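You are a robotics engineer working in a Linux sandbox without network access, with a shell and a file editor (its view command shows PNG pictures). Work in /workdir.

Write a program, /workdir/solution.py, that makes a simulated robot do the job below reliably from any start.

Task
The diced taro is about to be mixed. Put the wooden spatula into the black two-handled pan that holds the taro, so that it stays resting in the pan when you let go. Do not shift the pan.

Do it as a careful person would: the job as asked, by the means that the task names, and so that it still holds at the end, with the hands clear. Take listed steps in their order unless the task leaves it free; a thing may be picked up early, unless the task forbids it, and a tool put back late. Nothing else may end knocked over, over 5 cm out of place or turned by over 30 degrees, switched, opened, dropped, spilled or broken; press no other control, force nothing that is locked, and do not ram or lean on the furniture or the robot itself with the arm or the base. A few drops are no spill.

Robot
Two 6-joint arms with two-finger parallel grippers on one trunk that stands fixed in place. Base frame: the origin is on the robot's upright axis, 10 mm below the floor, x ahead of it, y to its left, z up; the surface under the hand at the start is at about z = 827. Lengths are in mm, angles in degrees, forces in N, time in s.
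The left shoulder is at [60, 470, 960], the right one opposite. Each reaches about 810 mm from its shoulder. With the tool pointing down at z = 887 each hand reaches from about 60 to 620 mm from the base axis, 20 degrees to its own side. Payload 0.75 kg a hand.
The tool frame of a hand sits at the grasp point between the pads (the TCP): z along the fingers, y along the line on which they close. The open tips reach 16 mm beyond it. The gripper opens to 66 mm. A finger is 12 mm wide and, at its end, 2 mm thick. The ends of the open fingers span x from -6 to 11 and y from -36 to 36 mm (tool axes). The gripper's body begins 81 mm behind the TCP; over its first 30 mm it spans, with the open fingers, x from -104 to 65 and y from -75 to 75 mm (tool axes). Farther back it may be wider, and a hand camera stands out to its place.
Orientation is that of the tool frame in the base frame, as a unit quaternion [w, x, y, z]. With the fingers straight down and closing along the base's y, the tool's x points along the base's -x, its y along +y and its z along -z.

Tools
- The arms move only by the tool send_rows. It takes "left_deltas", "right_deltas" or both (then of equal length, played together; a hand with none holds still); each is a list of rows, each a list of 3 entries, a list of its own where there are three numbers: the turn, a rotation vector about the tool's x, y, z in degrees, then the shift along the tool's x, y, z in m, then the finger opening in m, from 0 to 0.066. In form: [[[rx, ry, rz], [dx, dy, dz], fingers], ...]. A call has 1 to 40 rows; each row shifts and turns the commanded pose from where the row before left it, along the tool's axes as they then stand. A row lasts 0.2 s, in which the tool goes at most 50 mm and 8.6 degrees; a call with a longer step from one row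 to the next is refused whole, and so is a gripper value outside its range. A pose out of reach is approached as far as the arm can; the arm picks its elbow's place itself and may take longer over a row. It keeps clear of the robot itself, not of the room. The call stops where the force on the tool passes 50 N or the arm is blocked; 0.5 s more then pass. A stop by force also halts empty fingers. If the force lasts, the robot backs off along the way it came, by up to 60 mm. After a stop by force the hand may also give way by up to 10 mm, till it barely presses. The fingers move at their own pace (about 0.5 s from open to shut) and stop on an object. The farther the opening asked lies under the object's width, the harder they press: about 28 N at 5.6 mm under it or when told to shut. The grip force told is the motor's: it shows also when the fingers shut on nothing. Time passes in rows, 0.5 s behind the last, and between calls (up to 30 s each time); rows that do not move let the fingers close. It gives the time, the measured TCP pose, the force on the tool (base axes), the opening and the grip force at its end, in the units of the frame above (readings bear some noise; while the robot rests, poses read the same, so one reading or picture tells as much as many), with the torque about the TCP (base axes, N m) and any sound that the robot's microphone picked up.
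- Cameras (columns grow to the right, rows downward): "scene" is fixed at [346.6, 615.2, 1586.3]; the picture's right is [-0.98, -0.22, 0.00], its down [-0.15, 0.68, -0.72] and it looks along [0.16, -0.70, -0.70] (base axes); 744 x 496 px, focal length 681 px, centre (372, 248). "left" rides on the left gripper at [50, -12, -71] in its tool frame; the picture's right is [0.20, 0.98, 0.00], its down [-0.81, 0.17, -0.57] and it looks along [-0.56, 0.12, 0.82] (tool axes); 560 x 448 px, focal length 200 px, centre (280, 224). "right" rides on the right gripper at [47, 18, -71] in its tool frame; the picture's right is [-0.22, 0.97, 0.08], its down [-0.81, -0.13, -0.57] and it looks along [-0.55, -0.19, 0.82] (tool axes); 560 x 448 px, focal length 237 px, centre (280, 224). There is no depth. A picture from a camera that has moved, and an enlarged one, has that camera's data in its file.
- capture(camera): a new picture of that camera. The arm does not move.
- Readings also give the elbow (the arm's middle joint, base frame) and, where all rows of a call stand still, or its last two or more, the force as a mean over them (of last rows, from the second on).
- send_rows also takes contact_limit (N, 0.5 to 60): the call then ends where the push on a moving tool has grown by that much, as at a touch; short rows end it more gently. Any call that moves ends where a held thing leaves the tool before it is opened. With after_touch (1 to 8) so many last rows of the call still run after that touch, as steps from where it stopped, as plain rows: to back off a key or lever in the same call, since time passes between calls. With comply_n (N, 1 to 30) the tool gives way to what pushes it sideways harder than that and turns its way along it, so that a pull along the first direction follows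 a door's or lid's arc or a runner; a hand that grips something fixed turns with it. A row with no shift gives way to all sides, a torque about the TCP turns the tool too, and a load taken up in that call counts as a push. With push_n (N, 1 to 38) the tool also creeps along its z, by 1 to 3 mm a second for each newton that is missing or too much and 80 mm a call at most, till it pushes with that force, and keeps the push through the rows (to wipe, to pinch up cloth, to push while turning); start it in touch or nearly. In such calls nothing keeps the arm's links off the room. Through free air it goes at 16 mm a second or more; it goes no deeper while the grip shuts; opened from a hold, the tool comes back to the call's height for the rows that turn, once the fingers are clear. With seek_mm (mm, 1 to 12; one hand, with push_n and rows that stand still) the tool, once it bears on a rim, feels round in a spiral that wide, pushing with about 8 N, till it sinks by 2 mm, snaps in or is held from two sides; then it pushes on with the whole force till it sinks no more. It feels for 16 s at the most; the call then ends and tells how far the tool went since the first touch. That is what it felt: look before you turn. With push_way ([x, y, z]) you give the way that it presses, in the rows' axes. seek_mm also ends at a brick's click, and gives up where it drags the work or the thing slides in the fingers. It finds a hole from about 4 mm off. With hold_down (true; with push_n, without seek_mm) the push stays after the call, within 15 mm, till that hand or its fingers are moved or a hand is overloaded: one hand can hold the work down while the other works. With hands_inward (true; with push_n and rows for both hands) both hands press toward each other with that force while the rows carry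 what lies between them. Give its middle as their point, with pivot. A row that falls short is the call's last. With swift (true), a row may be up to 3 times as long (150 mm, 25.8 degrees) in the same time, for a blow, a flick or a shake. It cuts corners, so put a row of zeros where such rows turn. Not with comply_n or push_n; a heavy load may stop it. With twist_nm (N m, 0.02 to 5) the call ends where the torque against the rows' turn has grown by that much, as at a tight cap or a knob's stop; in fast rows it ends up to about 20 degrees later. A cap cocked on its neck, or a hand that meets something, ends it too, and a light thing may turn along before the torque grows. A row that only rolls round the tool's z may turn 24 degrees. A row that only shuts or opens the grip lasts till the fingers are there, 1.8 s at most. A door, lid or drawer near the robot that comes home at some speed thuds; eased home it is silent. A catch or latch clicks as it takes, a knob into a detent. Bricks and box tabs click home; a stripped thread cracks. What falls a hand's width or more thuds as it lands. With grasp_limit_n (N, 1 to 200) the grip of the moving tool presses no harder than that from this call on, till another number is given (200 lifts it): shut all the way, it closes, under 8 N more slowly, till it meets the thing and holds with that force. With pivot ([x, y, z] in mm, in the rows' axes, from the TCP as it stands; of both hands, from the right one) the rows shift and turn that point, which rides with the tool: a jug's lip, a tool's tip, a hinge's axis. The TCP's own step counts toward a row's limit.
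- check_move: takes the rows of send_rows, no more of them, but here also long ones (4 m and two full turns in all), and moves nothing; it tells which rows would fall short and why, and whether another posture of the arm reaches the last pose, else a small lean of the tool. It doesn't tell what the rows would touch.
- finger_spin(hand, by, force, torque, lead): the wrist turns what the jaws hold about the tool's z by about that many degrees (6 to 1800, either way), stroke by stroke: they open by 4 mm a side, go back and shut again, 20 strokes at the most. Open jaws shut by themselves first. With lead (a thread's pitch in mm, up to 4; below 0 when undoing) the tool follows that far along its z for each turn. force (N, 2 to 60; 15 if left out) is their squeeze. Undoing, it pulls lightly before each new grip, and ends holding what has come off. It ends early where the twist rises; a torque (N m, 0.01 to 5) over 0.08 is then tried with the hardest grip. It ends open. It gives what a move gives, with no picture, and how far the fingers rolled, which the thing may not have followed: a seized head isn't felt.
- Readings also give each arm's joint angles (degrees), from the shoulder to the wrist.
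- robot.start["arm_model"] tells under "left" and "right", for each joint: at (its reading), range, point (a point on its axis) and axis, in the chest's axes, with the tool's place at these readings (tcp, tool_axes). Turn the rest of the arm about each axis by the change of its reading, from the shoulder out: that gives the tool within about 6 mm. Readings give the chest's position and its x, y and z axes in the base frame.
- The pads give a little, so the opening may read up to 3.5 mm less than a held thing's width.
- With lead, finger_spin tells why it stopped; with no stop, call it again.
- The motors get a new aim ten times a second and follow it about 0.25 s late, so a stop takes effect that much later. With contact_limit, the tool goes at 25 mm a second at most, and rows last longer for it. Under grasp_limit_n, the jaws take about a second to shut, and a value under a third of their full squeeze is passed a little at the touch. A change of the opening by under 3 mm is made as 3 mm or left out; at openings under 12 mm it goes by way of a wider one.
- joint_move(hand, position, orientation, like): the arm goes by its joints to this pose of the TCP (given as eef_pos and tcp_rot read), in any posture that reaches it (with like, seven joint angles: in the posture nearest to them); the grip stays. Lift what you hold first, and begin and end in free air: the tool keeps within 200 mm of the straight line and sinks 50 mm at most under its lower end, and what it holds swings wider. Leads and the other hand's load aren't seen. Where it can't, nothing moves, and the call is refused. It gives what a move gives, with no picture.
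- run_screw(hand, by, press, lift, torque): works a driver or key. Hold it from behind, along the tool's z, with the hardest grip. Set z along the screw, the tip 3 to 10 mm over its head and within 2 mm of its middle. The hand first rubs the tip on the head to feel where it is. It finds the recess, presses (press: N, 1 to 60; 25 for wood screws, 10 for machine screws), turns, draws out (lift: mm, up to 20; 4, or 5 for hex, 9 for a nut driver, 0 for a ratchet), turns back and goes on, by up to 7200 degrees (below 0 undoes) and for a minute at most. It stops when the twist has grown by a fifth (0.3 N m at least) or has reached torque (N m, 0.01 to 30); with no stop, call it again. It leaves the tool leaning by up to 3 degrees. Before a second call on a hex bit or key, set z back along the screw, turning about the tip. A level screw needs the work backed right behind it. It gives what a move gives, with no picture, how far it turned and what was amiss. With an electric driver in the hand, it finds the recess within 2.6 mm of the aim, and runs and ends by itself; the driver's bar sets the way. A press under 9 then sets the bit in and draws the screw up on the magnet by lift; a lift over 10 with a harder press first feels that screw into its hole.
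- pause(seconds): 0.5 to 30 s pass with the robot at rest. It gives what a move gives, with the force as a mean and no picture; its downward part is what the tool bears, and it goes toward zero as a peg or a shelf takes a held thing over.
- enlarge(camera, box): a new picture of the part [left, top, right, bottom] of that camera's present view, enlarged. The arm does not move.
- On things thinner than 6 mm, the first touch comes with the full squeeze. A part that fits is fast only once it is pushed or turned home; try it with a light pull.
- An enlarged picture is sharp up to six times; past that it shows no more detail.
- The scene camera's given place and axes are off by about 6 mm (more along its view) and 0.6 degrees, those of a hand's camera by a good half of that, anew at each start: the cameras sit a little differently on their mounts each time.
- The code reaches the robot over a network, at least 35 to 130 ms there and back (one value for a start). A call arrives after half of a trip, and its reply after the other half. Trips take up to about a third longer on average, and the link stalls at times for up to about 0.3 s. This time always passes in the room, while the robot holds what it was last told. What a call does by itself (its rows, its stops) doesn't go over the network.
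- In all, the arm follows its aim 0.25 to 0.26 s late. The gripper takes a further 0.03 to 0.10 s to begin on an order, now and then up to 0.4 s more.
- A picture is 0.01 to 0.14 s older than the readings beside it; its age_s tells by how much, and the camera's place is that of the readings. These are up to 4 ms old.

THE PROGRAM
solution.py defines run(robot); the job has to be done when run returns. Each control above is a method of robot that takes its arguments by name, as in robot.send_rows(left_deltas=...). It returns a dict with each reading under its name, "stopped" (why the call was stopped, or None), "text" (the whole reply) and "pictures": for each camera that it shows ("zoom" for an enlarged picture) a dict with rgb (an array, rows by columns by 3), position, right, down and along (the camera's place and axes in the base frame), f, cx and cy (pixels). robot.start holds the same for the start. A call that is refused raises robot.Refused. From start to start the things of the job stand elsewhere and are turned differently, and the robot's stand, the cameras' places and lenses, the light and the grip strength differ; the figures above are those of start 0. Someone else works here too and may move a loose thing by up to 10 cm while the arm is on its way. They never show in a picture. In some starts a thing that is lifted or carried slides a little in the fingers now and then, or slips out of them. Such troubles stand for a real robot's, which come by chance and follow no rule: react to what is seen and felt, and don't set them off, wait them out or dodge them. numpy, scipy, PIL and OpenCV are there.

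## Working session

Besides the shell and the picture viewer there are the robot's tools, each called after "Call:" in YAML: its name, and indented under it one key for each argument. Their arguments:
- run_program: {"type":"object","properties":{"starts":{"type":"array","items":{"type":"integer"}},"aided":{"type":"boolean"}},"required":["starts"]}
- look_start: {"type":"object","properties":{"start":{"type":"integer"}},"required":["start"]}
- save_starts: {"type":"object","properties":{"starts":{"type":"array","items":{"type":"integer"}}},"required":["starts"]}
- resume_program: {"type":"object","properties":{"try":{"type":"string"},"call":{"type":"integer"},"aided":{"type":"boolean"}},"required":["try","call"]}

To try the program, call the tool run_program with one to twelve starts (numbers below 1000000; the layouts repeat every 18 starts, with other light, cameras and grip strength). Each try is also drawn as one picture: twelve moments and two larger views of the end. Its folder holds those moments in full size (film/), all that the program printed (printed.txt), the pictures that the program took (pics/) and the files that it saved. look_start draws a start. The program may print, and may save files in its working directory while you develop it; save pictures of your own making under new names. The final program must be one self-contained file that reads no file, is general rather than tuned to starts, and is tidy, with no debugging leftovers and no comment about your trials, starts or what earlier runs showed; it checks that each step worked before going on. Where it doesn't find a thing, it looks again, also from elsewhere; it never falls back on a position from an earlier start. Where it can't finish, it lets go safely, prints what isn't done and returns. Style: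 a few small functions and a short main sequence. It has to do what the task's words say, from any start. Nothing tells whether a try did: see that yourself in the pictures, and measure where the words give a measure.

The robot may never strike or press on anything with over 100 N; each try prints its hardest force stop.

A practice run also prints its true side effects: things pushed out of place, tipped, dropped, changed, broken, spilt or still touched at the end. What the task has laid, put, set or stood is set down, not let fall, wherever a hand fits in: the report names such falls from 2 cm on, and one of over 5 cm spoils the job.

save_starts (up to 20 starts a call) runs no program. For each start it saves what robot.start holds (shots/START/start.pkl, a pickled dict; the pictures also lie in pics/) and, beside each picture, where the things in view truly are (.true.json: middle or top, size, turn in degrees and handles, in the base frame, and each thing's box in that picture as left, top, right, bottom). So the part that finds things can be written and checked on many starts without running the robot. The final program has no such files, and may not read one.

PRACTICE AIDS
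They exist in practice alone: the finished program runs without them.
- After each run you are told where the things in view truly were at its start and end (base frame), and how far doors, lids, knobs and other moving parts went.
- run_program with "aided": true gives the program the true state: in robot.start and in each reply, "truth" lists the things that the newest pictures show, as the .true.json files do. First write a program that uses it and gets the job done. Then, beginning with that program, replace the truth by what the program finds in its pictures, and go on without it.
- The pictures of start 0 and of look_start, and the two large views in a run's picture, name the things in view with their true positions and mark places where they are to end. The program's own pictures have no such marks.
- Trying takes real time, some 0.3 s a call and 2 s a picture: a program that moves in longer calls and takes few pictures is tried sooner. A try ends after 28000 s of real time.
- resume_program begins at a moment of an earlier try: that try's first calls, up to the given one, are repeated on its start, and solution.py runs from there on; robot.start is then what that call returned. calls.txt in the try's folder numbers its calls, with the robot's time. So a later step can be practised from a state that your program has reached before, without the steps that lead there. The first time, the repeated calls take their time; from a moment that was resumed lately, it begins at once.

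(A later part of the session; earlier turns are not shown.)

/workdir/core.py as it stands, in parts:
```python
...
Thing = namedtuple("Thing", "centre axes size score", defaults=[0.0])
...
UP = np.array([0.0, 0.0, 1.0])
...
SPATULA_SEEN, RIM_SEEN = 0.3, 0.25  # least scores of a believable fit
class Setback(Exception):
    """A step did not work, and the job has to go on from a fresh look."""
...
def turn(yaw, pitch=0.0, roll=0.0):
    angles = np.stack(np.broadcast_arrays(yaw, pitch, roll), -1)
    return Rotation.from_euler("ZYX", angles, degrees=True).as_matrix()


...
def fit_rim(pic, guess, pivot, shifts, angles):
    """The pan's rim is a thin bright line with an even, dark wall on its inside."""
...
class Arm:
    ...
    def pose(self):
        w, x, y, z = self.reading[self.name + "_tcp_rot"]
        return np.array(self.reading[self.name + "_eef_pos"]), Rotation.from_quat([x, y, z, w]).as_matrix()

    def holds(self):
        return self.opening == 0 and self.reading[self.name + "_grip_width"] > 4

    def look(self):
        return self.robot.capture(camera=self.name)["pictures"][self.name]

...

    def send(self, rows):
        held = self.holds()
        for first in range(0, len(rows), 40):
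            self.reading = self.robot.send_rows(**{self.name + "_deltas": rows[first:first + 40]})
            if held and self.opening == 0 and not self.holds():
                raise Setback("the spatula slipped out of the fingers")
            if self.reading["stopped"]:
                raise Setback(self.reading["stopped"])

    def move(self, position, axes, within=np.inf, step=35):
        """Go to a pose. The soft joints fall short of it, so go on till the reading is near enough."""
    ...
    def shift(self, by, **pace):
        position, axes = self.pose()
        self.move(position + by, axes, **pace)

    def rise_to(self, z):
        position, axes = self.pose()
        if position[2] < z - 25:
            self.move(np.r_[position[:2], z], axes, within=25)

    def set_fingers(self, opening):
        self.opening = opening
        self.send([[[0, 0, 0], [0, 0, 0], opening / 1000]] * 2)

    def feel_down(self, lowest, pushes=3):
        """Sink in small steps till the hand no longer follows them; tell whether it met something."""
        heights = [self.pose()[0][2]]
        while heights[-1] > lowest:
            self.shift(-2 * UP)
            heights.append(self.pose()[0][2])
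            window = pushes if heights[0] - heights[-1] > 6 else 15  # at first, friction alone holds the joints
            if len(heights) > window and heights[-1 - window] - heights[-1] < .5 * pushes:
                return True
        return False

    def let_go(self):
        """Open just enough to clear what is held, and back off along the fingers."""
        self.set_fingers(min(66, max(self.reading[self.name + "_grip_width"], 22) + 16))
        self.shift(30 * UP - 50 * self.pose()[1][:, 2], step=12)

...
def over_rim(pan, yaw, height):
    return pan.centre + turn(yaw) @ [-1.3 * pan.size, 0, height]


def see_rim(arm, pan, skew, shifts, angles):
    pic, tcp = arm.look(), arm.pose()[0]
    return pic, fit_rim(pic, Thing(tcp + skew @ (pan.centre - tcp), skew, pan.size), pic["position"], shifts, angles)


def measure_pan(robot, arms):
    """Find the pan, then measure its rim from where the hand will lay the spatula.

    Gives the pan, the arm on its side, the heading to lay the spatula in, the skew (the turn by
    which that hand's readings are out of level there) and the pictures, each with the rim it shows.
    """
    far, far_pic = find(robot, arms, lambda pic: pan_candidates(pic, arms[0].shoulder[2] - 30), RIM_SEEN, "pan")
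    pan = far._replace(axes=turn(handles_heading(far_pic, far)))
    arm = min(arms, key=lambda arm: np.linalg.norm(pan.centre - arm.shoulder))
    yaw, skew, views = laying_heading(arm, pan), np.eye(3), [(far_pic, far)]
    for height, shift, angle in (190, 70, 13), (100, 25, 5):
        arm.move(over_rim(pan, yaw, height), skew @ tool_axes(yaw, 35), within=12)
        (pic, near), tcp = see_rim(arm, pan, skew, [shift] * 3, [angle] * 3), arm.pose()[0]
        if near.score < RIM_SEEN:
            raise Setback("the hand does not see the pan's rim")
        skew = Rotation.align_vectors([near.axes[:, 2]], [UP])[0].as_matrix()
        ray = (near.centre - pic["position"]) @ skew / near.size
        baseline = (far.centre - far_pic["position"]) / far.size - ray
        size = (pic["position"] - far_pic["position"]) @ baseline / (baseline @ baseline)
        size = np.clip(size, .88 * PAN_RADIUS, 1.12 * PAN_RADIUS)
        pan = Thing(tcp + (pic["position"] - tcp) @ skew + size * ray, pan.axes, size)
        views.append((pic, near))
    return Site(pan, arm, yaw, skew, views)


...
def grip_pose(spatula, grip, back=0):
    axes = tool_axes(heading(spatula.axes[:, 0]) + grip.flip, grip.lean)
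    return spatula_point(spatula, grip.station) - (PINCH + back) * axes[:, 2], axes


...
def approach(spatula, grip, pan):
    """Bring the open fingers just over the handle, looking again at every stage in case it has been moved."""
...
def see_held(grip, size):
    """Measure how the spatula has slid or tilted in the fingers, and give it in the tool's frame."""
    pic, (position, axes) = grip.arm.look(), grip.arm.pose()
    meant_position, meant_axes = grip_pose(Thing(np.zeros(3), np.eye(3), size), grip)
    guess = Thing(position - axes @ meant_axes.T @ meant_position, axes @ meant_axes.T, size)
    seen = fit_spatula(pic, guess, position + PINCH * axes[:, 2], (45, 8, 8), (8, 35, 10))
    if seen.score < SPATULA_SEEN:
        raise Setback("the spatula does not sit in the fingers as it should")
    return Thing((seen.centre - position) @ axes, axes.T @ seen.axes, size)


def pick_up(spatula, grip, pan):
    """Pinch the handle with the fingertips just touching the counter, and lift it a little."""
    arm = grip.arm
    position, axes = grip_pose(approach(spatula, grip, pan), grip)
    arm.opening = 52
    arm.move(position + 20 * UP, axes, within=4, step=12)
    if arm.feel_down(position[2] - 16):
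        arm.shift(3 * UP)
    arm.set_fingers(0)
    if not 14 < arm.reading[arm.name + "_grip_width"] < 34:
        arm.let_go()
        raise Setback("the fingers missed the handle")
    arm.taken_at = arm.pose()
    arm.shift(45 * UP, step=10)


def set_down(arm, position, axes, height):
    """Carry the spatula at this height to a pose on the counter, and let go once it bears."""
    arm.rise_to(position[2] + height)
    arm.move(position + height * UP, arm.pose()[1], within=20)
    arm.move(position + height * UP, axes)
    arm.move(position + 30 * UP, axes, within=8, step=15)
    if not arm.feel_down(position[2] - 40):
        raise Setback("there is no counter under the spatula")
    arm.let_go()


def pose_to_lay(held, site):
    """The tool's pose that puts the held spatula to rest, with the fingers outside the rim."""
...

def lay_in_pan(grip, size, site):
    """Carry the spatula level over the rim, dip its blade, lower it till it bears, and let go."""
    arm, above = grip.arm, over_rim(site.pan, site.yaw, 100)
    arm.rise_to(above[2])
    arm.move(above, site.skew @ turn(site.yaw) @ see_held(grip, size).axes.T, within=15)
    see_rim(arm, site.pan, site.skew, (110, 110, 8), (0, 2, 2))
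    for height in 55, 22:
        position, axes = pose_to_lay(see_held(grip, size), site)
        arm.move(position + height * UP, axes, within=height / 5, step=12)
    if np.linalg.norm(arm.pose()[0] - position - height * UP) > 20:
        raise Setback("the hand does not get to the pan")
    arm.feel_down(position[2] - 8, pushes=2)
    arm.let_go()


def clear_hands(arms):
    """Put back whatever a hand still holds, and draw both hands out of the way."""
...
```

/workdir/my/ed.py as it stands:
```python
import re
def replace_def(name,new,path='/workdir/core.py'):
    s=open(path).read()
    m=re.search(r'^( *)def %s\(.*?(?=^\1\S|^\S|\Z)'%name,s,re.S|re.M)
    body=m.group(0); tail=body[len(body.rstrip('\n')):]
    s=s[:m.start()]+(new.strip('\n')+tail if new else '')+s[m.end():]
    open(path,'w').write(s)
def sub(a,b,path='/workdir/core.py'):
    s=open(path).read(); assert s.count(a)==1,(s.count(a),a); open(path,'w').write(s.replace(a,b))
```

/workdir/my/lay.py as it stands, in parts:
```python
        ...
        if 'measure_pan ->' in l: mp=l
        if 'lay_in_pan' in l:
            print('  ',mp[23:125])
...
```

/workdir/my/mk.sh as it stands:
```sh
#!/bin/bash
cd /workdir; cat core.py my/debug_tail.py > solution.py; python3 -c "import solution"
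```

View /tmp/a.png

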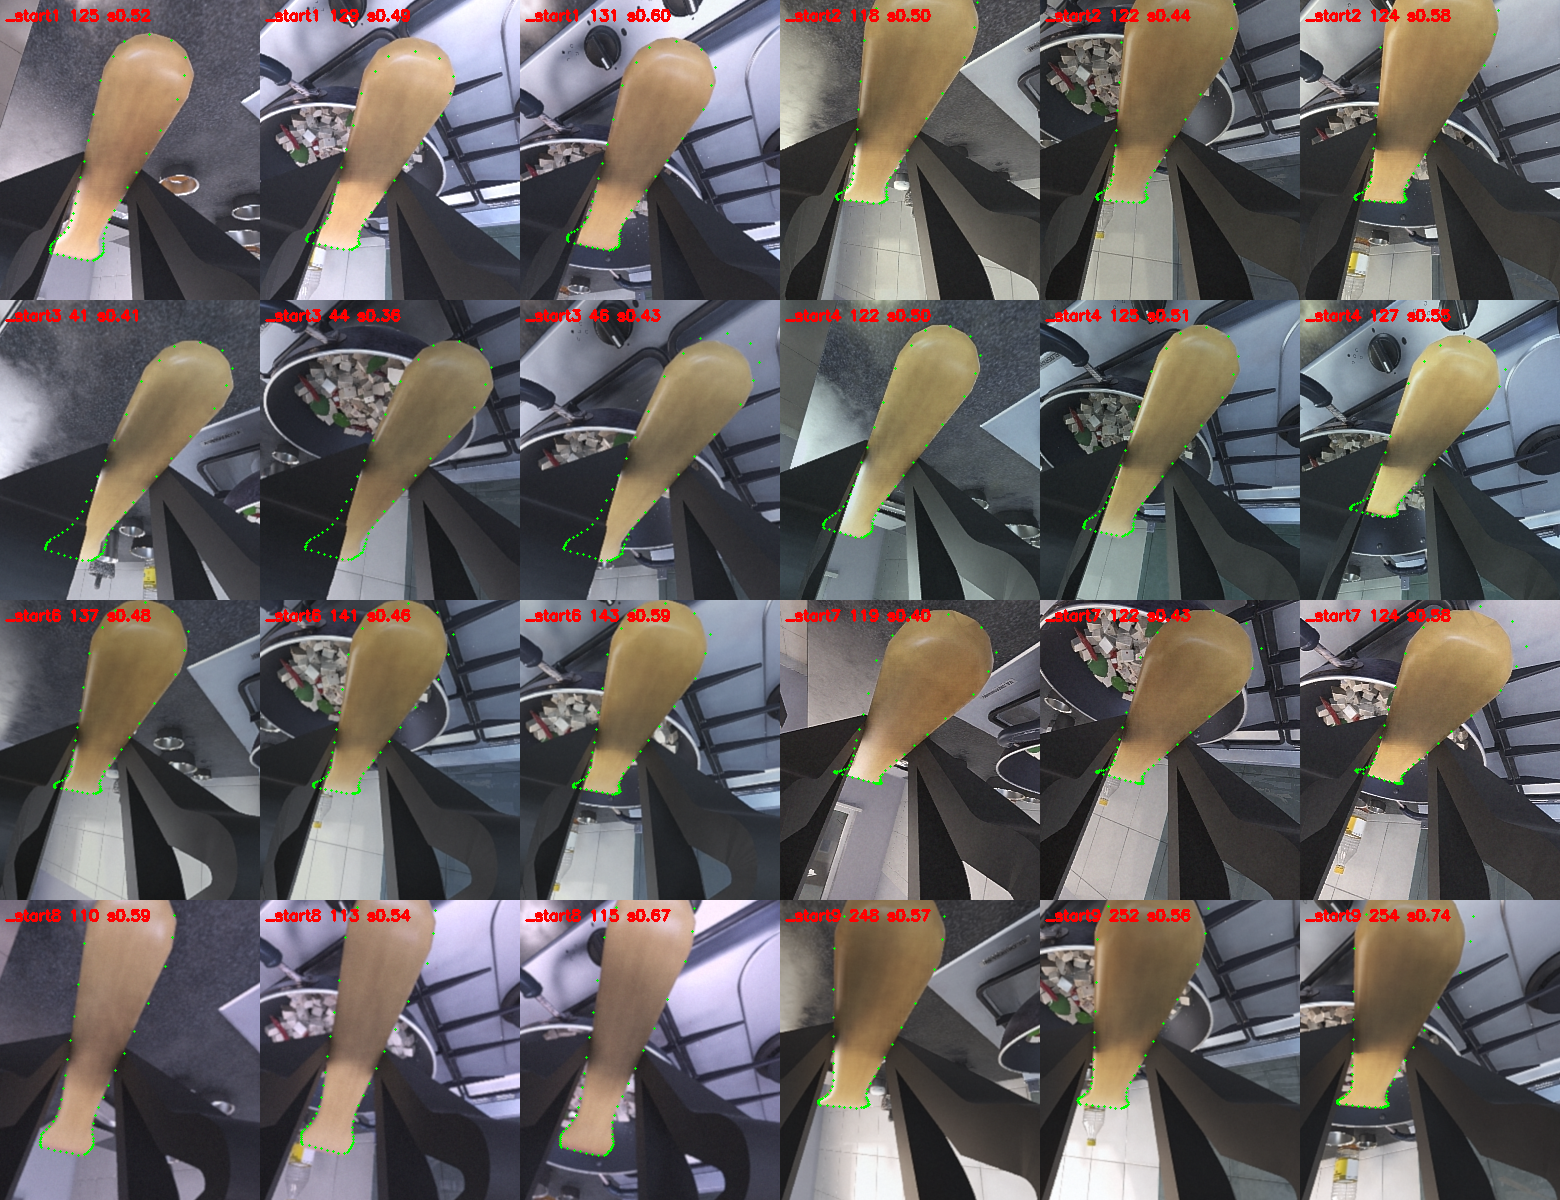

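```bash
cd /workdir/my && cat > e4.py <<'EOF'
from ed import *
sub("(45, 8, 8), (8, 35, 10))\n    if seen.score < SPATULA_SEEN:","(45, 7, 6), (2.5, 35, 4))\n    if seen.score < .7 * SPATULA_SEEN:  # the fingers hide a part of it")
sub('''    def send(self, rows):''','''    def send(self, rows, **limits):''')
sub('''rows[first:first + 40]})''','''rows[first:first + 40]}, **limits)''')
sub('''    def holds(self):
        return self.opening == 0 and self.reading[self.name + "_grip_width"] > 4
''','''    def height(self):
        return self.reading[self.name + "_eef_pos"][2]

    def gap(self):
        return self.reading[self.name + "_grip_width"]

    def holds(self):
        return self.opening == 0 and self.gap() > 4
''')
replace_def('set_fingers','''
    def set_fingers(self, opening, force=200):
        self.opening = opening
        self.send([[[0, 0, 0], [0, 0, 0], opening / 1000]] * 2, grasp_limit_n=force)
''')
replace_def('feel_down','''
    def feel_down(self, lowest):
        """Sink in small steps till the hand no longer follows them; tell whether it met something."""
        heights = [self.height()]
        while heights[-1] > lowest:
            self.shift(-2 * UP)
            heights.append(self.height())
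            steps = 3 if heights[0] - heights[-1] > 6 else 15  # at first, friction alone holds the joints
            if len(heights) > steps and heights[-1 - steps] - heights[-1] < 1.6:
                return True
        return False

    def ease_off(self):
        """Stop pressing, or the fingertips would jam on the surface as they move."""
        pressed = self.height()
        for _ in range(10):
            self.shift(2 * UP)
            if self.reading[self.name + "_ft_force"][2] < 0 or self.height() > pressed + .5:
                break
''')
sub('''max(self.reading[self.name + "_grip_width"], 22) + 16''','''max(self.gap(), 22) + 16''')
replace_def('pick_up','''
def pick_up(spatula, grip, pan):
    """Pinch the handle with the fingertips just touching the counter, and lift it a little."""
    arm = grip.arm
    position, axes = grip_pose(approach(spatula, grip, pan), grip)
    arm.opening = 52
    arm.move(position + 22 * UP, axes, within=4, step=12)
    if arm.feel_down(position[2] - 16):
        arm.ease_off()
    arm.taken_at = arm.pose()
    arm.set_fingers(0, force=7)
    if not 14 < arm.gap() < 34:
        arm.let_go()
        raise Setback("the fingers missed the handle")
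    arm.set_fingers(0)
    arm.shift(45 * UP, step=10)
''')
sub('''        raise Setback("there is no counter under the spatula")
''','''        raise Setback("there is no counter under the spatula")
    arm.ease_off()
''')
replace_def('see_rim','''
def see_rim(arm, pan, skew, shifts, angles):
    """Give the hand's picture, the rim in it, and how far that is from where it was expected."""
    pic, tcp = arm.look(), arm.pose()[0]
    guess = Thing(tcp + skew @ (pan.centre - tcp), skew, pan.size)
    rim = fit_rim(pic, guess, pic["position"], shifts, angles)
    return pic, rim, np.linalg.norm(rim.centre - guess.centre)
''')
sub("(pic, near), tcp = see_rim","(pic, near, _), tcp = see_rim")
replace_def('lay_in_pan','''
def lay_in_pan(grip, size, site):
    """Carry the spatula level over the rim, dip its blade, lower it till it bears, and let go."""
    arm, above = grip.arm, over_rim(site.pan, site.yaw, 100)
    arm.rise_to(above[2])
    arm.move(above, site.skew @ turn(site.yaw) @ see_held(grip, size).axes.T, within=15)
    if see_rim(arm, site.pan, site.skew, (110, 110, 8), (0, 2, 2))[2] > 20:
        raise Setback("the pan is no longer where it was")
    for height in 65, 45, 28:
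        position, axes = pose_to_lay(see_held(grip, size), site)
        arm.move(position + height * UP, axes, within=height / 5, step=12)
    if np.linalg.norm(arm.pose()[0] - position - height * UP) > 20:
        raise Setback("the hand does not get to the pan")
    arm.feel_down(position[2] - 8)
    arm.let_go()
''')
EOF
python3 e4.py; ./mk.sh
```

```text
(no output)
```

Call:
run_program:
  starts: [10,11,12,13,14,15,16,17,5,18]
  aided: true

```text
start 10: the program ran to its end; ended at 166 s after 164 calls; force stops 0; side effects: none; picture: runs/011_start10/film.png
truly, at the start (base frame, mm): wooden spatula middle [422.0, -72.0, 823.0], turned -121.0 degrees; black kadai pan middle [727.0, 151.0, 889.0], turned -97.0 degrees; front right burner knob middle [609.0, 256.0, 830.0], turned to 0.0 degrees (shut 0.0, open 180.0)
truly, at the end (base frame, mm): wooden spatula middle [690.0, 196.0, 906.0], turned -56.0 degrees; black kadai pan middle [727.0, 151.0, 889.0], turned -97.0 degrees
truly, parts that move: front right burner knob turns from 0 (shut) to 180 (open) degrees: 0 at the start, 0 to 0 on the way, 0 at the end; back right burner knob turns from 0 (shut) to 180 (open) degrees: 0 at the start, 0 to 0 on the way, 0 at the end; middle burner knob turns from 0 (shut) to 180 (open) degrees: 0 at the start, 0 to 0 on the way, 0 at the end; front left burner knob turns from 0 (shut) to 180 (open) degrees: 0 at the start, 0 to 0 on the way, 0 at the end; top drawer slides from 0 (shut) to 440 (open) mm: 0 at the start, 0 to 0 on the way, 0 at the end; second drawer slides from 0 (shut) to 440 (open) mm: 0 at the start, 0 to 0 on the way, 0 at the end; back left burner knob turns from 0 (shut) to 180 (open) degrees: 0 at the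 start, 0 to 0 on the way, 0 at the end
The spatula rests in the pan.

start 11: the program ran to its end; ended at 96 s after 86 calls; force stops 0; side effects: none; picture: runs/011_start11/film.png
truly, at the start (base frame, mm): wooden spatula middle [412.0, -27.0, 814.0], turned -69.0 degrees; black kadai pan middle [736.0, 188.0, 881.0], turned -97.0 degrees; front right burner knob middle [618.0, 293.0, 821.0], turned to 0.0 degrees (shut 0.0, open 180.0); steel cup of turmeric middle [598.0, -157.0, 823.0], turned -104.0 degrees
truly, at the end (base frame, mm): wooden spatula middle [695.0, 238.0, 899.0], turned -50.0 degrees; black kadai pan middle [736.0, 188.0, 881.0], turned -97.0 degrees
truly, parts that move: front right burner knob turns from 0 (shut) to 180 (open) degrees: 0 at the start, 0 to 0 on the way, 0 at the end; back right burner knob turns from 0 (shut) to 180 (open) degrees: 0 at the start, 0 to 0 on the way, 0 at the end; middle burner knob turns from 0 (shut) to 180 (open) degrees: 0 at the start, 0 to 0 on the way, 0 at the end; top drawer slides from 0 (shut) to 441 (open) mm: 0 at the start, 0 to 0 on the way, 0 at the end; second drawer slides from 0 (shut) to 441 (open) mm: 0 at the start, 0 to 0 on the way, 0 at the end; third drawer slides from 0 (shut) to 441 (open) mm: 0 at the start, 0 to 0 on the way, 0 at the end
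The spatula rests in the pan.

start 12: the program ran to its end; ended at 175 s after 171 calls; force stops 0; side effects: none; picture: runs/011_start12/film.png
truly, at the start (base frame, mm): wooden spatula middle [333.0, -68.0, 816.0], turned 75.0 degrees; black kadai pan middle [698.0, 82.0, 882.0], turned -94.0 degrees; front right burner knob middle [576.0, 180.0, 823.0], turned to 0.0 degrees (shut 0.0, open 180.0); back right burner knob middle [581.0, 259.0, 823.0], turned to 0.0 degrees (shut 0.0, open 180.0); steel cup of turmeric middle [558.0, -221.0, 825.0], turned -35.0 degrees; middle burner knob middle [587.0, 337.0, 823.0], turned to 0.0 degrees (shut 0.0, open 180.0)
truly, at the end (base frame, mm): wooden spatula middle [661.0, 131.0, 900.0], turned -50.0 degrees; black kadai pan middle [698.0, 82.0, 882.0], turned -94.0 degrees
truly, parts that move: front right burner knob turns from 0 (shut) to 180 (open) degrees: 0 at the start, 0 to 0 on the way, 0 at the end; back right burner knob turns from 0 (shut) to 180 (open) degrees: 0 at the start, 0 to 0 on the way, 0 at the end; middle burner knob turns from 0 (shut) to 180 (open) degrees: 0 at the start, 0 to 0 on the way, 0 at the end; back left burner knob turns from 0 (shut) to 180 (open) degrees: 0 at the start, 0 to 0 on the way, 0 at the end; front left burner knob turns from 0 (shut) to 180 (open) degrees: 0 at the start, 0 to 0 on the way, 0 at the end; top drawer slides from 0 (shut) to 439 (open) mm: 0 at the start, 0 to 0 on the way, 0 at the end; second drawer slides from 0 (shut) to 439 (open) mm: 0 at the start, 0 to 0 on the way, 0 at the end
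The spatula rests in the pan.

start 13: the program ran to its end; ended at 712 s after 701 calls; force stops 0; side effects: none; picture: runs/011_start13/film.png
truly, at the start (base frame, mm): wooden spatula middle [481.0, 30.0, 836.0], turned 94.0 degrees; black kadai pan middle [735.0, 161.0, 903.0], turned -96.0 degrees; front right burner knob middle [614.0, 266.0, 843.0], turned to 0.0 degrees (shut 0.0, open 180.0)
truly, at the end (base frame, mm): wooden spatula middle [693.0, 223.0, 924.0], turned -53.0 degrees; black kadai pan middle [735.0, 161.0, 903.0], turned -96.0 degrees
truly, parts that move: front right burner knob turns from 0 (shut) to 180 (open) degrees: 0 at the start, 0 to 0 on the way, 0 at the end; back right burner knob turns from 0 (shut) to 180 (open) degrees: 0 at the start, 0 to 0 on the way, 0 at the end; middle burner knob turns from 0 (shut) to 180 (open) degrees: 0 at the start, 0 to 0 on the way, 0 at the end; back left burner knob turns from 0 (shut) to 180 (open) degrees: 0 at the start, 0 to 0 on the way, 0 at the end; top drawer slides from 0 (shut) to 446 (open) mm: 0 at the start, 0 to 0 on the way, 0 at the end; second drawer slides from 0 (shut) to 446 (open) mm: 0 at the start, 0 to 0 on the way, 0 at the end; kitchen scale tare button slides from 0 (shut) to 2 (open) mm: -0 at the start, -0 to -0 on the way, -0 at the end; front left burner knob turns from 0 (shut) to 180 (open) degrees: 0 at the start, 0 to 0 on the way, 0 at the end
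Setback: the spatula is not where the hand can take it
The spatula rests in the pan.

start 14: the program ran to its end; ended at 178 s after 173 calls; force stops 0; side effects: none; picture: runs/011_start14/film.png
truly, at the start (base frame, mm): wooden spatula middle [406.0, -112.0, 849.0], turned 151.0 degrees; black kadai pan middle [697.0, 111.0, 918.0], turned -94.0 degrees; front right burner knob middle [569.0, 213.0, 856.0], turned to 0.0 degrees (shut 0.0, open 180.0)
truly, at the end (base frame, mm): wooden spatula middle [651.0, 164.0, 938.0], turned -50.0 degrees; black kadai pan middle [697.0, 111.0, 918.0], turned -94.0 degrees
truly, parts that move: front right burner knob turns from 0 (shut) to 180 (open) degrees: 0 at the start, 0 to 0 on the way, 0 at the end; back right burner knob turns from 0 (shut) to 180 (open) degrees: 0 at the start, 0 to 0 on the way, 0 at the end; middle burner knob turns from 0 (shut) to 180 (open) degrees: 0 at the start, 0 to 0 on the way, 0 at the end; back left burner knob turns from 0 (shut) to 180 (open) degrees: 0 at the start, 0 to 0 on the way, 0 at the end; front left burner knob turns from 0 (shut) to 180 (open) degrees: 0 at the start, 0 to 0 on the way, 0 at the end; top drawer slides from 0 (shut) to 458 (open) mm: 0 at the start, 0 to 0 on the way, 0 at the end; second drawer slides from 0 (shut) to 458 (open) mm: 0 at the start, 0 to 0 on the way, 0 at the end
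The spatula rests in the pan.

start 15: the program ran to its end; ended at 186 s after 172 calls; force stops 0; side effects: none; picture: runs/011_start15/film.png
truly, at the start (base frame, mm): wooden spatula middle [374.0, -3.0, 822.0], turned -102.0 degrees; black kadai pan middle [705.0, 184.0, 890.0], turned -88.0 degrees; front right burner knob middle [571.0, 272.0, 829.0], turned to 0.0 degrees (shut 0.0, open 180.0); back right burner knob middle [568.0, 352.0, 829.0], turned to 0.0 degrees (shut 0.0, open 180.0); steel cup of turmeric middle [602.0, -129.0, 831.0], turned -74.0 degrees
truly, at the end (base frame, mm): wooden spatula middle [656.0, 233.0, 910.0], turned -47.0 degrees; black kadai pan middle [705.0, 184.0, 890.0], turned -88.0 degrees
truly, parts that move: front right burner knob turns from 0 (shut) to 180 (open) degrees: 0 at the start, 0 to 0 on the way, 0 at the end; back right burner knob turns from 0 (shut) to 180 (open) degrees: 0 at the start, 0 to 0 on the way, 0 at the end; middle burner knob turns from 0 (shut) to 180 (open) degrees: 0 at the start, 0 to 0 on the way, 0 at the end; back left burner knob turns from 0 (shut) to 180 (open) degrees: 0 at the start, 0 to 0 on the way, 0 at the end; front left burner knob turns from 0 (shut) to 180 (open) degrees: 0 at the start, 0 to 0 on the way, 0 at the end; top drawer slides from 0 (shut) to 448 (open) mm: 0 at the start, 0 to 0 on the way, 0 at the end; second drawer slides from 0 (shut) to 448 (open) mm: 0 at the start, 0 to 0 on the way, 0 at the end; third drawer slides from 0 (shut) to 448 (open) mm: 0 at the start, 0 to 0 on the way, 0 at the end
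Setback: the fingers missed the handle
Setback: the fingers missed the handle
The spatula rests in the pan.

start 16: the program ran to its end; ended at 94 s after 89 calls; force stops 0; side effects: none; picture: runs/011_start16/film.png
truly, at the start (base frame, mm): wooden spatula middle [429.0, -96.0, 824.0], turned -80.0 degrees; black kadai pan middle [694.0, 88.0, 890.0], turned -96.0 degrees; steel cup of turmeric middle [571.0, -176.0, 833.0], turned -64.0 degrees; front right burner knob middle [575.0, 190.0, 831.0], turned to 0.0 degrees (shut 0.0, open 180.0)
truly, at the end (base frame, mm): wooden spatula middle [648.0, 149.0, 911.0], turned -56.0 degrees; black kadai pan middle [694.0, 88.0, 890.0], turned -96.0 degrees
truly, parts that move: front right burner knob turns from 0 (shut) to 180 (open) degrees: 0 at the start, 0 to 0 on the way, 0 at the end; back right burner knob turns from 0 (shut) to 180 (open) degrees: 0 at the start, 0 to 0 on the way, 0 at the end; middle burner knob turns from 0 (shut) to 180 (open) degrees: 0 at the start, 0 to 0 on the way, 0 at the end; back left burner knob turns from 0 (shut) to 180 (open) degrees: 0 at the start, 0 to 0 on the way, 0 at the end; top drawer slides from 0 (shut) to 438 (open) mm: 0 at the start, 0 to 0 on the way, 0 at the end; second drawer slides from 0 (shut) to 438 (open) mm: 0 at the start, 0 to 0 on the way, 0 at the end; third drawer slides from 0 (shut) to 438 (open) mm: 0 at the start, 0 to 0 on the way, 0 at the end
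The spatula rests in the pan.

start 17: the program ran to its end; ended at 212 s after 202 calls; force stops 0; side effects: none; picture: runs/011_start17/film.png
truly, at the start (base frame, mm): wooden spatula middle [402.0, -82.0, 829.0], turned 49.0 degrees; black kadai pan middle [700.0, 108.0, 897.0], turned -94.0 degrees; front right burner knob middle [574.0, 207.0, 836.0], turned to 0.0 degrees (shut 0.0, open 180.0)
truly, at the end (base frame, mm): wooden spatula middle [661.0, 147.0, 913.0], turned -48.0 degrees; black kadai pan middle [700.0, 108.0, 897.0], turned -94.0 degrees
truly, parts that move: front right burner knob turns from 0 (shut) to 180 (open) degrees: 0 at the start, 0 to 0 on the way, 0 at the end; back right burner knob turns from 0 (shut) to 180 (open) degrees: 0 at the start, 0 to 0 on the way, 0 at the end; middle burner knob turns from 0 (shut) to 180 (open) degrees: 0 at the start, 0 to 0 on the way, 0 at the end; back left burner knob turns from 0 (shut) to 180 (open) degrees: 0 at the start, 0 to 0 on the way, 0 at the end; top drawer slides from 0 (shut) to 448 (open) mm: 0 at the start, 0 to 0 on the way, 0 at the end; second drawer slides from 0 (shut) to 448 (open) mm: 0 at the start, 0 to 0 on the way, 0 at the end; third drawer slides from 0 (shut) to 448 (open) mm: 0 at the start, 0 to 0 on the way, 0 at the end
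Setback: the spatula slipped out of the fingers
The spatula rests in the pan.

start 5: the program ran to its end; ended at 181 s after 169 calls; force stops 0; side effects: none; picture: runs/011_start5/film.png
truly, at the start (base frame, mm): wooden spatula middle [336.0, -138.0, 839.0], turned 146.0 degrees; black kadai pan middle [658.0, 124.0, 908.0], turned -89.0 degrees; front right burner knob middle [524.0, 215.0, 847.0], turned to 0.0 degrees (shut 0.0, open 180.0); back right burner knob middle [523.0, 296.0, 847.0], turned to 0.0 degrees (shut 0.0, open 180.0); steel cup of turmeric middle [570.0, -209.0, 849.0], turned -136.0 degrees
truly, at the end (base frame, mm): wooden spatula middle [616.0, 185.0, 928.0], turned -41.0 degrees; black kadai pan middle [658.0, 124.0, 908.0], turned -89.0 degrees; back right burner knob middle [523.0, 296.0, 847.0], turned to 0.0 degrees (shut 0.0, open 180.0); front right burner knob middle [524.0, 215.0, 847.0], turned to 0.0 degrees (shut 0.0, open 180.0); middle burner knob middle [523.0, 377.0, 847.0], turned to 0.0 degrees (shut 0.0, open 180.0)
truly, parts that move: front right burner knob turns from 0 (shut) to 180 (open) degrees: 0 at the start, 0 to 0 on the way, 0 at the end; back right burner knob turns from 0 (shut) to 180 (open) degrees: 0 at the start, 0 to 0 on the way, 0 at the end; middle burner knob turns from 0 (shut) to 180 (open) degrees: 0 at the start, 0 to 0 on the way, 0 at the end; back left burner knob turns from 0 (shut) to 180 (open) degrees: 0 at the start, 0 to 0 on the way, 0 at the end; front left burner knob turns from 0 (shut) to 180 (open) degrees: 0 at the start, 0 to 0 on the way, 0 at the end; top drawer slides from 0 (shut) to 451 (open) mm: 0 at the start, 0 to 0 on the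 way, 0 at the end; second drawer slides from 0 (shut) to 451 (open) mm: 0 at the start, 0 to 0 on the way, 0 at the end
The spatula rests in the pan.

start 18: the program ran to its end; ended at 193 s after 179 calls; force stops 0; side effects: none; picture: runs/011_start18/film.png
truly, at the start (base frame, mm): wooden spatula middle [409.0, -100.0, 835.0], turned 93.0 degrees; black kadai pan middle [684.0, 141.0, 902.0], turned -84.0 degrees; front right burner knob middle [544.0, 217.0, 841.0], turned to 0.0 degrees (shut 0.0, open 180.0); back right burner knob middle [536.0, 296.0, 841.0], turned to 0.0 degrees (shut 0.0, open 180.0)
truly, at the end (base frame, mm): wooden spatula middle [639.0, 182.0, 919.0], turned -47.0 degrees; black kadai pan middle [684.0, 141.0, 902.0], turned -84.0 degrees; oven temperature dial middle [290.0, 182.0, 728.0], turned to 0.0 degrees (shut 0.0, open 260.0); back right burner knob middle [536.0, 296.0, 841.0], turned to 0.0 degrees (shut 0.0, open 180.0)
truly, parts that move: front right burner knob turns from 0 (shut) to 180 (open) degrees: 0 at the start, 0 to 0 on the way, 0 at the end; back right burner knob turns from 0 (shut) to 180 (open) degrees: 0 at the start, 0 to 0 on the way, 0 at the end; middle burner knob turns from 0 (shut) to 180 (open) degrees: 0 at the start, 0 to 0 on the way, 0 at the end; back left burner knob turns from 0 (shut) to 180 (open) degrees: 0 at the start, 0 to 0 on the way, 0 at the end; front left burner knob turns from 0 (shut) to 180 (open) degrees: 0 at the start, 0 to 0 on the way, 0 at the end; top drawer slides from 0 (shut) to 444 (open) mm: 0 at the start, 0 to 0 on the way, 0 at the end; second drawer slides from 0 (shut) to 444 (open) mm: 0 at the start, 0 to 0 on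 the way, 0 at the end; third drawer slides from 0 (shut) to 444 (open) mm: 0 at the start, 0 to 0 on the way, 0 at the end
The spatula rests in the pan.
```

```bash
cd /workdir && grep -v '^ *[0-9.]* *\. ' runs/011_start13/log.txt | grep -v 'fit_\|lies_in_pan -> F\|pick_up -> None' | cut -c1-170
```

```text
  11.7 measure_pan -> (<[735.4 162.7 935.3] ypr[166.   0.   0.] L121 s0.00>, left, -54.00, rv[ 0.2 -1.6  0. ], pic) | S[481  30 836] y94.0 t0 f828.0 P[735 161 903] y-96.0
  15.4 find_spatula -> <[482.   34.9 837. ] ypr[93.5  0.   0. ] L284 s0.68> | S[481  30 836] y94.0 t0 f828.0 P[735 161 903] y-96.0 t0 cpu0.2
  15.4 plan_relay -> ((left, 0.20, 30, 180), <[439.4 126.5 837. ] ypr[-80.   0.   0.] L284 s0.00>, 85) | S[481  30 836] y94.0 t0 f828.0 P[735 161 903] y-96.0 t0 cpu0.3
  20.7 approach RAISED the spatula is not where the hand can take it
  20.7 pick_up RAISED the spatula is not where the hand can take it
  32.1 measure_pan -> (<[734.9 163.3 939. ] ypr[166.   0.   0.] L120 s0.00>, left, -54.00, rv[ 0.2 -1.5  0. ], pic) | S[481  30 836] y94.0 t0 f828.0 P[735 161 903] y-96.0
  35.9 find_spatula -> <[485.2  37.4 841.1] ypr[93.3  0.   0. ] L283 s0.69> | S[481  30 836] y94.0 t0 f828.0 P[735 161 903] y-96.0 t0 cpu0.2
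  35.9 plan_relay -> ((right, 0.20, 30, 0), <[440.1 -17.2 841.1] ypr[93.3  0.   0. ] L283 s0.00>, 85) | S[481  30 836] y94.0 t0 f828.0 P[735 161 903] y-96.0 t0 cpu0.3
  48.9 approach -> <[443.9 -52.7 828. ] ypr[96.8  1.1  1.5] L283 s0.69> | S[449 -52 836] y94.0 t0 f828.0 P[735 161 903] y-96.0 t0 cpu1.5
 104.3 set_down -> None | S[447 -17 836] y90.0 t0 f828.0 P[735 161 903] y-96.0 t0 cpu0.1
 115.7 measure_pan -> (<[735.2 161.9 935.9] ypr[166.   0.   0.] L121 s0.00>, left, -54.00, rv[-0.  -1.2  0. ], pic) | S[447 -17 836] y90.0 t0 f828.0 P[735 161 903] y-96.0
 119.4 find_spatula -> <[450.  -11.6 837.6] ypr[89.2  0.   0. ] L284 s0.79> | S[447 -17 836] y90.0 t0 f828.0 P[735 161 903] y-96.0 t0 cpu0.2
 119.4 plan_relay -> ((right, 0.38, 15, 0), <[439.2 -19.3 837.6] ypr[89.2  0.   0. ] L284 s0.00>, 85) | S[447 -17 836] y90.0 t0 f828.0 P[735 161 903] y-96.0 t0 cpu0.3
 127.0 approach -> <[449.4 -21.9 828.9] ypr[91.4  2.8  1.9] L284 s0.62> | S[447 -17 836] y90.0 t0 f828.0 P[735 161 903] y-96.0 t0 cpu1.1
 188.1 set_down -> None | S[437 -18 836] y88.0 t0 f828.0 P[735 161 903] y-96.0 t0 cpu0.1
 199.2 measure_pan -> (<[734.9 162.9 938. ] ypr[166.   0.   0.] L121 s0.00>, left, -54.00, rv[ 0.4 -1.5  0. ], pic) | S[437 -18 836] y88.0 t0 f828.0 P[735 161 903] y-96.0
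 203.0 find_spatula -> <[441.8  -9.9 839.9] ypr[87.3  0.   0. ] L283 s0.80> | S[437 -18 836] y88.0 t0 f828.0 P[735 161 903] y-96.0 t0 cpu0.2
 203.0 plan_relay -> ((right, 0.38, 15, 0), <[439.7 -17.8 839.9] ypr[87.3  0.   0. ] L283 s0.00>, 85) | S[437 -18 836] y88.0 t0 f828.0 P[735 161 903] y-96.0 t0 cpu0.3
 210.9 approach -> <[439.5 -19.6 828.6] ypr[89.7  2.6  0.4] L283 s0.60> | S[437 -18 836] y88.0 t0 f828.0 P[735 161 903] y-96.0 t0 cpu1.0
 279.4 set_down -> None | S[440 -19 836] y86.0 t0 f828.0 P[735 161 903] y-96.0 t0 cpu0.1
 290.5 measure_pan -> (<[735.  162.5 937.1] ypr[166.   0.   0.] L121 s0.00>, left, -54.00, rv[ 0.1 -1.5  0. ], pic) | S[440 -19 836] y86.0 t0 f828.0 P[735 161 903] y-96.0
 294.3 find_spatula -> <[444.  -11.6 839. ] ypr[85.4  0.   0. ] L284 s0.79> | S[440 -19 836] y86.0 t0 f828.0 P[735 161 903] y-96.0 t0 cpu0.2
 294.3 plan_relay -> ((right, 0.38, 15, 0), <[439.4 -18.5 839. ] ypr[85.4  0.   0. ] L284 s0.00>, 85) | S[440 -19 836] y86.0 t0 f828.0 P[735 161 903] y-96.0 t0 cpu0.3
 302.7 approach -> <[442.  -20.4 828. ] ypr[87.8  2.6  0.9] L284 s0.62> | S[440 -19 836] y86.0 t0 f828.0 P[735 161 903] y-96.0 t0 cpu1.1
 366.3 set_down -> None | S[439 -18 836] y84.0 t0 f828.0 P[735 161 903] y-96.0 t0 cpu0.1
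 377.5 measure_pan -> (<[734.9 162.9 937.8] ypr[166.   0.   0.] L121 s0.00>, left, -54.00, rv[ 0.1 -1.5  0. ], pic) | S[439 -18 836] y84.0 t0 f828.0 P[735 161 903] y-96.0
 381.4 find_spatula -> <[443.8 -10.7 839.8] ypr[83.8  0.   0. ] L283 s0.79> | S[439 -18 836] y84.0 t0 f828.0 P[735 161 903] y-96.0 t0 cpu0.3
 381.4 plan_relay -> ((right, 0.38, 15, 0), <[439.5 -18.  839.8] ypr[83.8  0.   0. ] L283 s0.00>, 85) | S[439 -18 836] y84.0 t0 f828.0 P[735 161 903] y-96.0 t0 cpu0.3
 390.1 approach -> <[441.7 -24.4 830.2] ypr[85.8  2.4  0.9] L283 s0.63> | S[439 -18 836] y84.0 t0 f828.0 P[735 161 903] y-96.0 t0 cpu1.2
 450.5 set_down -> None | S[440 -14 836] y82.0 t0 f828.0 P[735 161 903] y-96.0 t0 cpu0.1
 461.9 measure_pan -> (<[735.7 163.2 936.3] ypr[166.   0.   0.] L121 s0.00>, left, -54.00, rv[-0.  -1.5  0. ], pic) | S[440 -14 836] y82.0 t0 f828.0 P[735 161 903] y-96.0
 465.8 find_spatula -> <[443.   -7.4 838. ] ypr[82.1  0.   0. ] L284 s0.77> | S[440 -14 836] y82.0 t0 f828.0 P[735 161 903] y-96.0 t0 cpu0.3
 465.8 plan_relay -> ((right, 0.38, 15, 0), <[439.9 -17.9 838. ] ypr[82.1  0.   0. ] L284 s0.00>, 85) | S[440 -14 836] y82.0 t0 f828.0 P[735 161 903] y-96.0 t0 cpu0.3
 474.6 approach -> <[442.4 -16.3 829.2] ypr[84.3  2.5 -0. ] L284 s0.63> | S[440 -14 836] y82.0 t0 f828.0 P[735 161 903] y-96.0 t0 cpu1.3
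 535.0 set_down -> None | S[438 -19 836] y81.0 t0 f828.0 P[735 161 903] y-96.0 t0 cpu0.1
 546.8 measure_pan -> (<[735.  161.7 935.7] ypr[166.   0.   0.] L121 s0.00>, left, -54.00, rv[ 0.2 -1.5  0. ], pic) | S[438 -19 836] y81.0 t0 f828.0 P[735 161 903] y-96.0
 550.7 find_spatula -> <[440.2 -13.5 837.4] ypr[80.7  0.   0. ] L284 s0.78> | S[438 -19 836] y81.0 t0 f828.0 P[735 161 903] y-96.0 t0 cpu0.3
 550.7 plan_relay -> ((right, 0.38, 0, 0), <[439.  -91.9 837.4] ypr[-65.   0.   0.] L284 s0.00>, 85) | S[438 -19 836] y81.0 t0 f828.0 P[735 161 903] y-96.0 t0 cpu0.3
 560.2 approach -> <[443.5 -24.9 833.1] ypr[82.1  2.5  0.6] L284 s0.64> | S[438 -19 836] y81.0 t0 f828.0 P[735 161 903] y-96.0 t0 cpu1.1
 622.3 set_down -> None | S[434 -92 836] y-66.0 t0 f828.0 P[735 161 903] y-96.0 t0 cpu0.1
 635.7 measure_pan -> (<[734.8 163.  937. ] ypr[166.   0.   0.] L121 s0.00>, left, -54.00, rv[ 0.1 -1.5  0. ], pic) | S[434 -92 836] y-66.0 t0 f828.0 P[735 161 903] y-96.
 639.6 find_spatula -> <[439.3 -83.6 839. ] ypr[-65.1   0.    0. ] L283 s0.78> | S[434 -92 836] y-66.0 t0 f828.0 P[735 161 903] y-96.0 t0 cpu0.2
 647.1 approach -> <[436.3 -93.7 838.5] ypr[-65.8  -0.9   1.8] L283 s0.77> | S[434 -92 836] y-66.0 t0 f828.0 P[735 161 903] y-96.0 t0 cpu1.2
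 670.0 see_held -> <[-58.6   0.6  62.4] ypr[-179.7  -40.2  179.1] L283 s0.00> | S[ 432  -83 1022] y-66.0 t1 f1012.0 P[735 161 903] y-96.0 t0 cpu0.1
 673.9 see_held -> <[-56.4   0.9  62.1] ypr[ 179.6  -40.8 -179.7] L283 s0.00> | S[ 696  221 1031] y-54.0 t2 f1020.0 P[735 161 903] y-96.0 t0 cpu0.1
 675.8 see_held -> <[-58.1   1.4  60.1] ypr[ 179.4  -40.1 -178.6] L283 s0.00> | S[691 224 980] y-54.0 t17 f930.0 P[735 161 903] y-96.0 t0 cpu0.1
 677.0 see_held -> <[-57.5   0.7  60.3] ypr[ 179.5  -40.5 -178.5] L283 s0.00> | S[692 223 961] y-55.0 t18 f909.0 P[735 161 903] y-96.0 t0 cpu0.1
 696.5 lay_in_pan -> None | S[693 223 924] y-53.0 t13 f882.0 P[735 161 903] y-96.0 t0 cpu0.9
 707.8 measure_pan -> (<[735.6 162.1 934.9] ypr[166.   0.   0.] L121 s0.00>, left, -54.00, rv[ 0.1 -1.4  0. ], pic) | S[693 223 924] y-53.0 t13 f882.0 P[735 161 903] y-96
 711.7 lies_in_pan -> True | S[693 223 924] y-53.0 t13 f882.0 P[735 161 903] y-96.0 t0 cpu0.3
```

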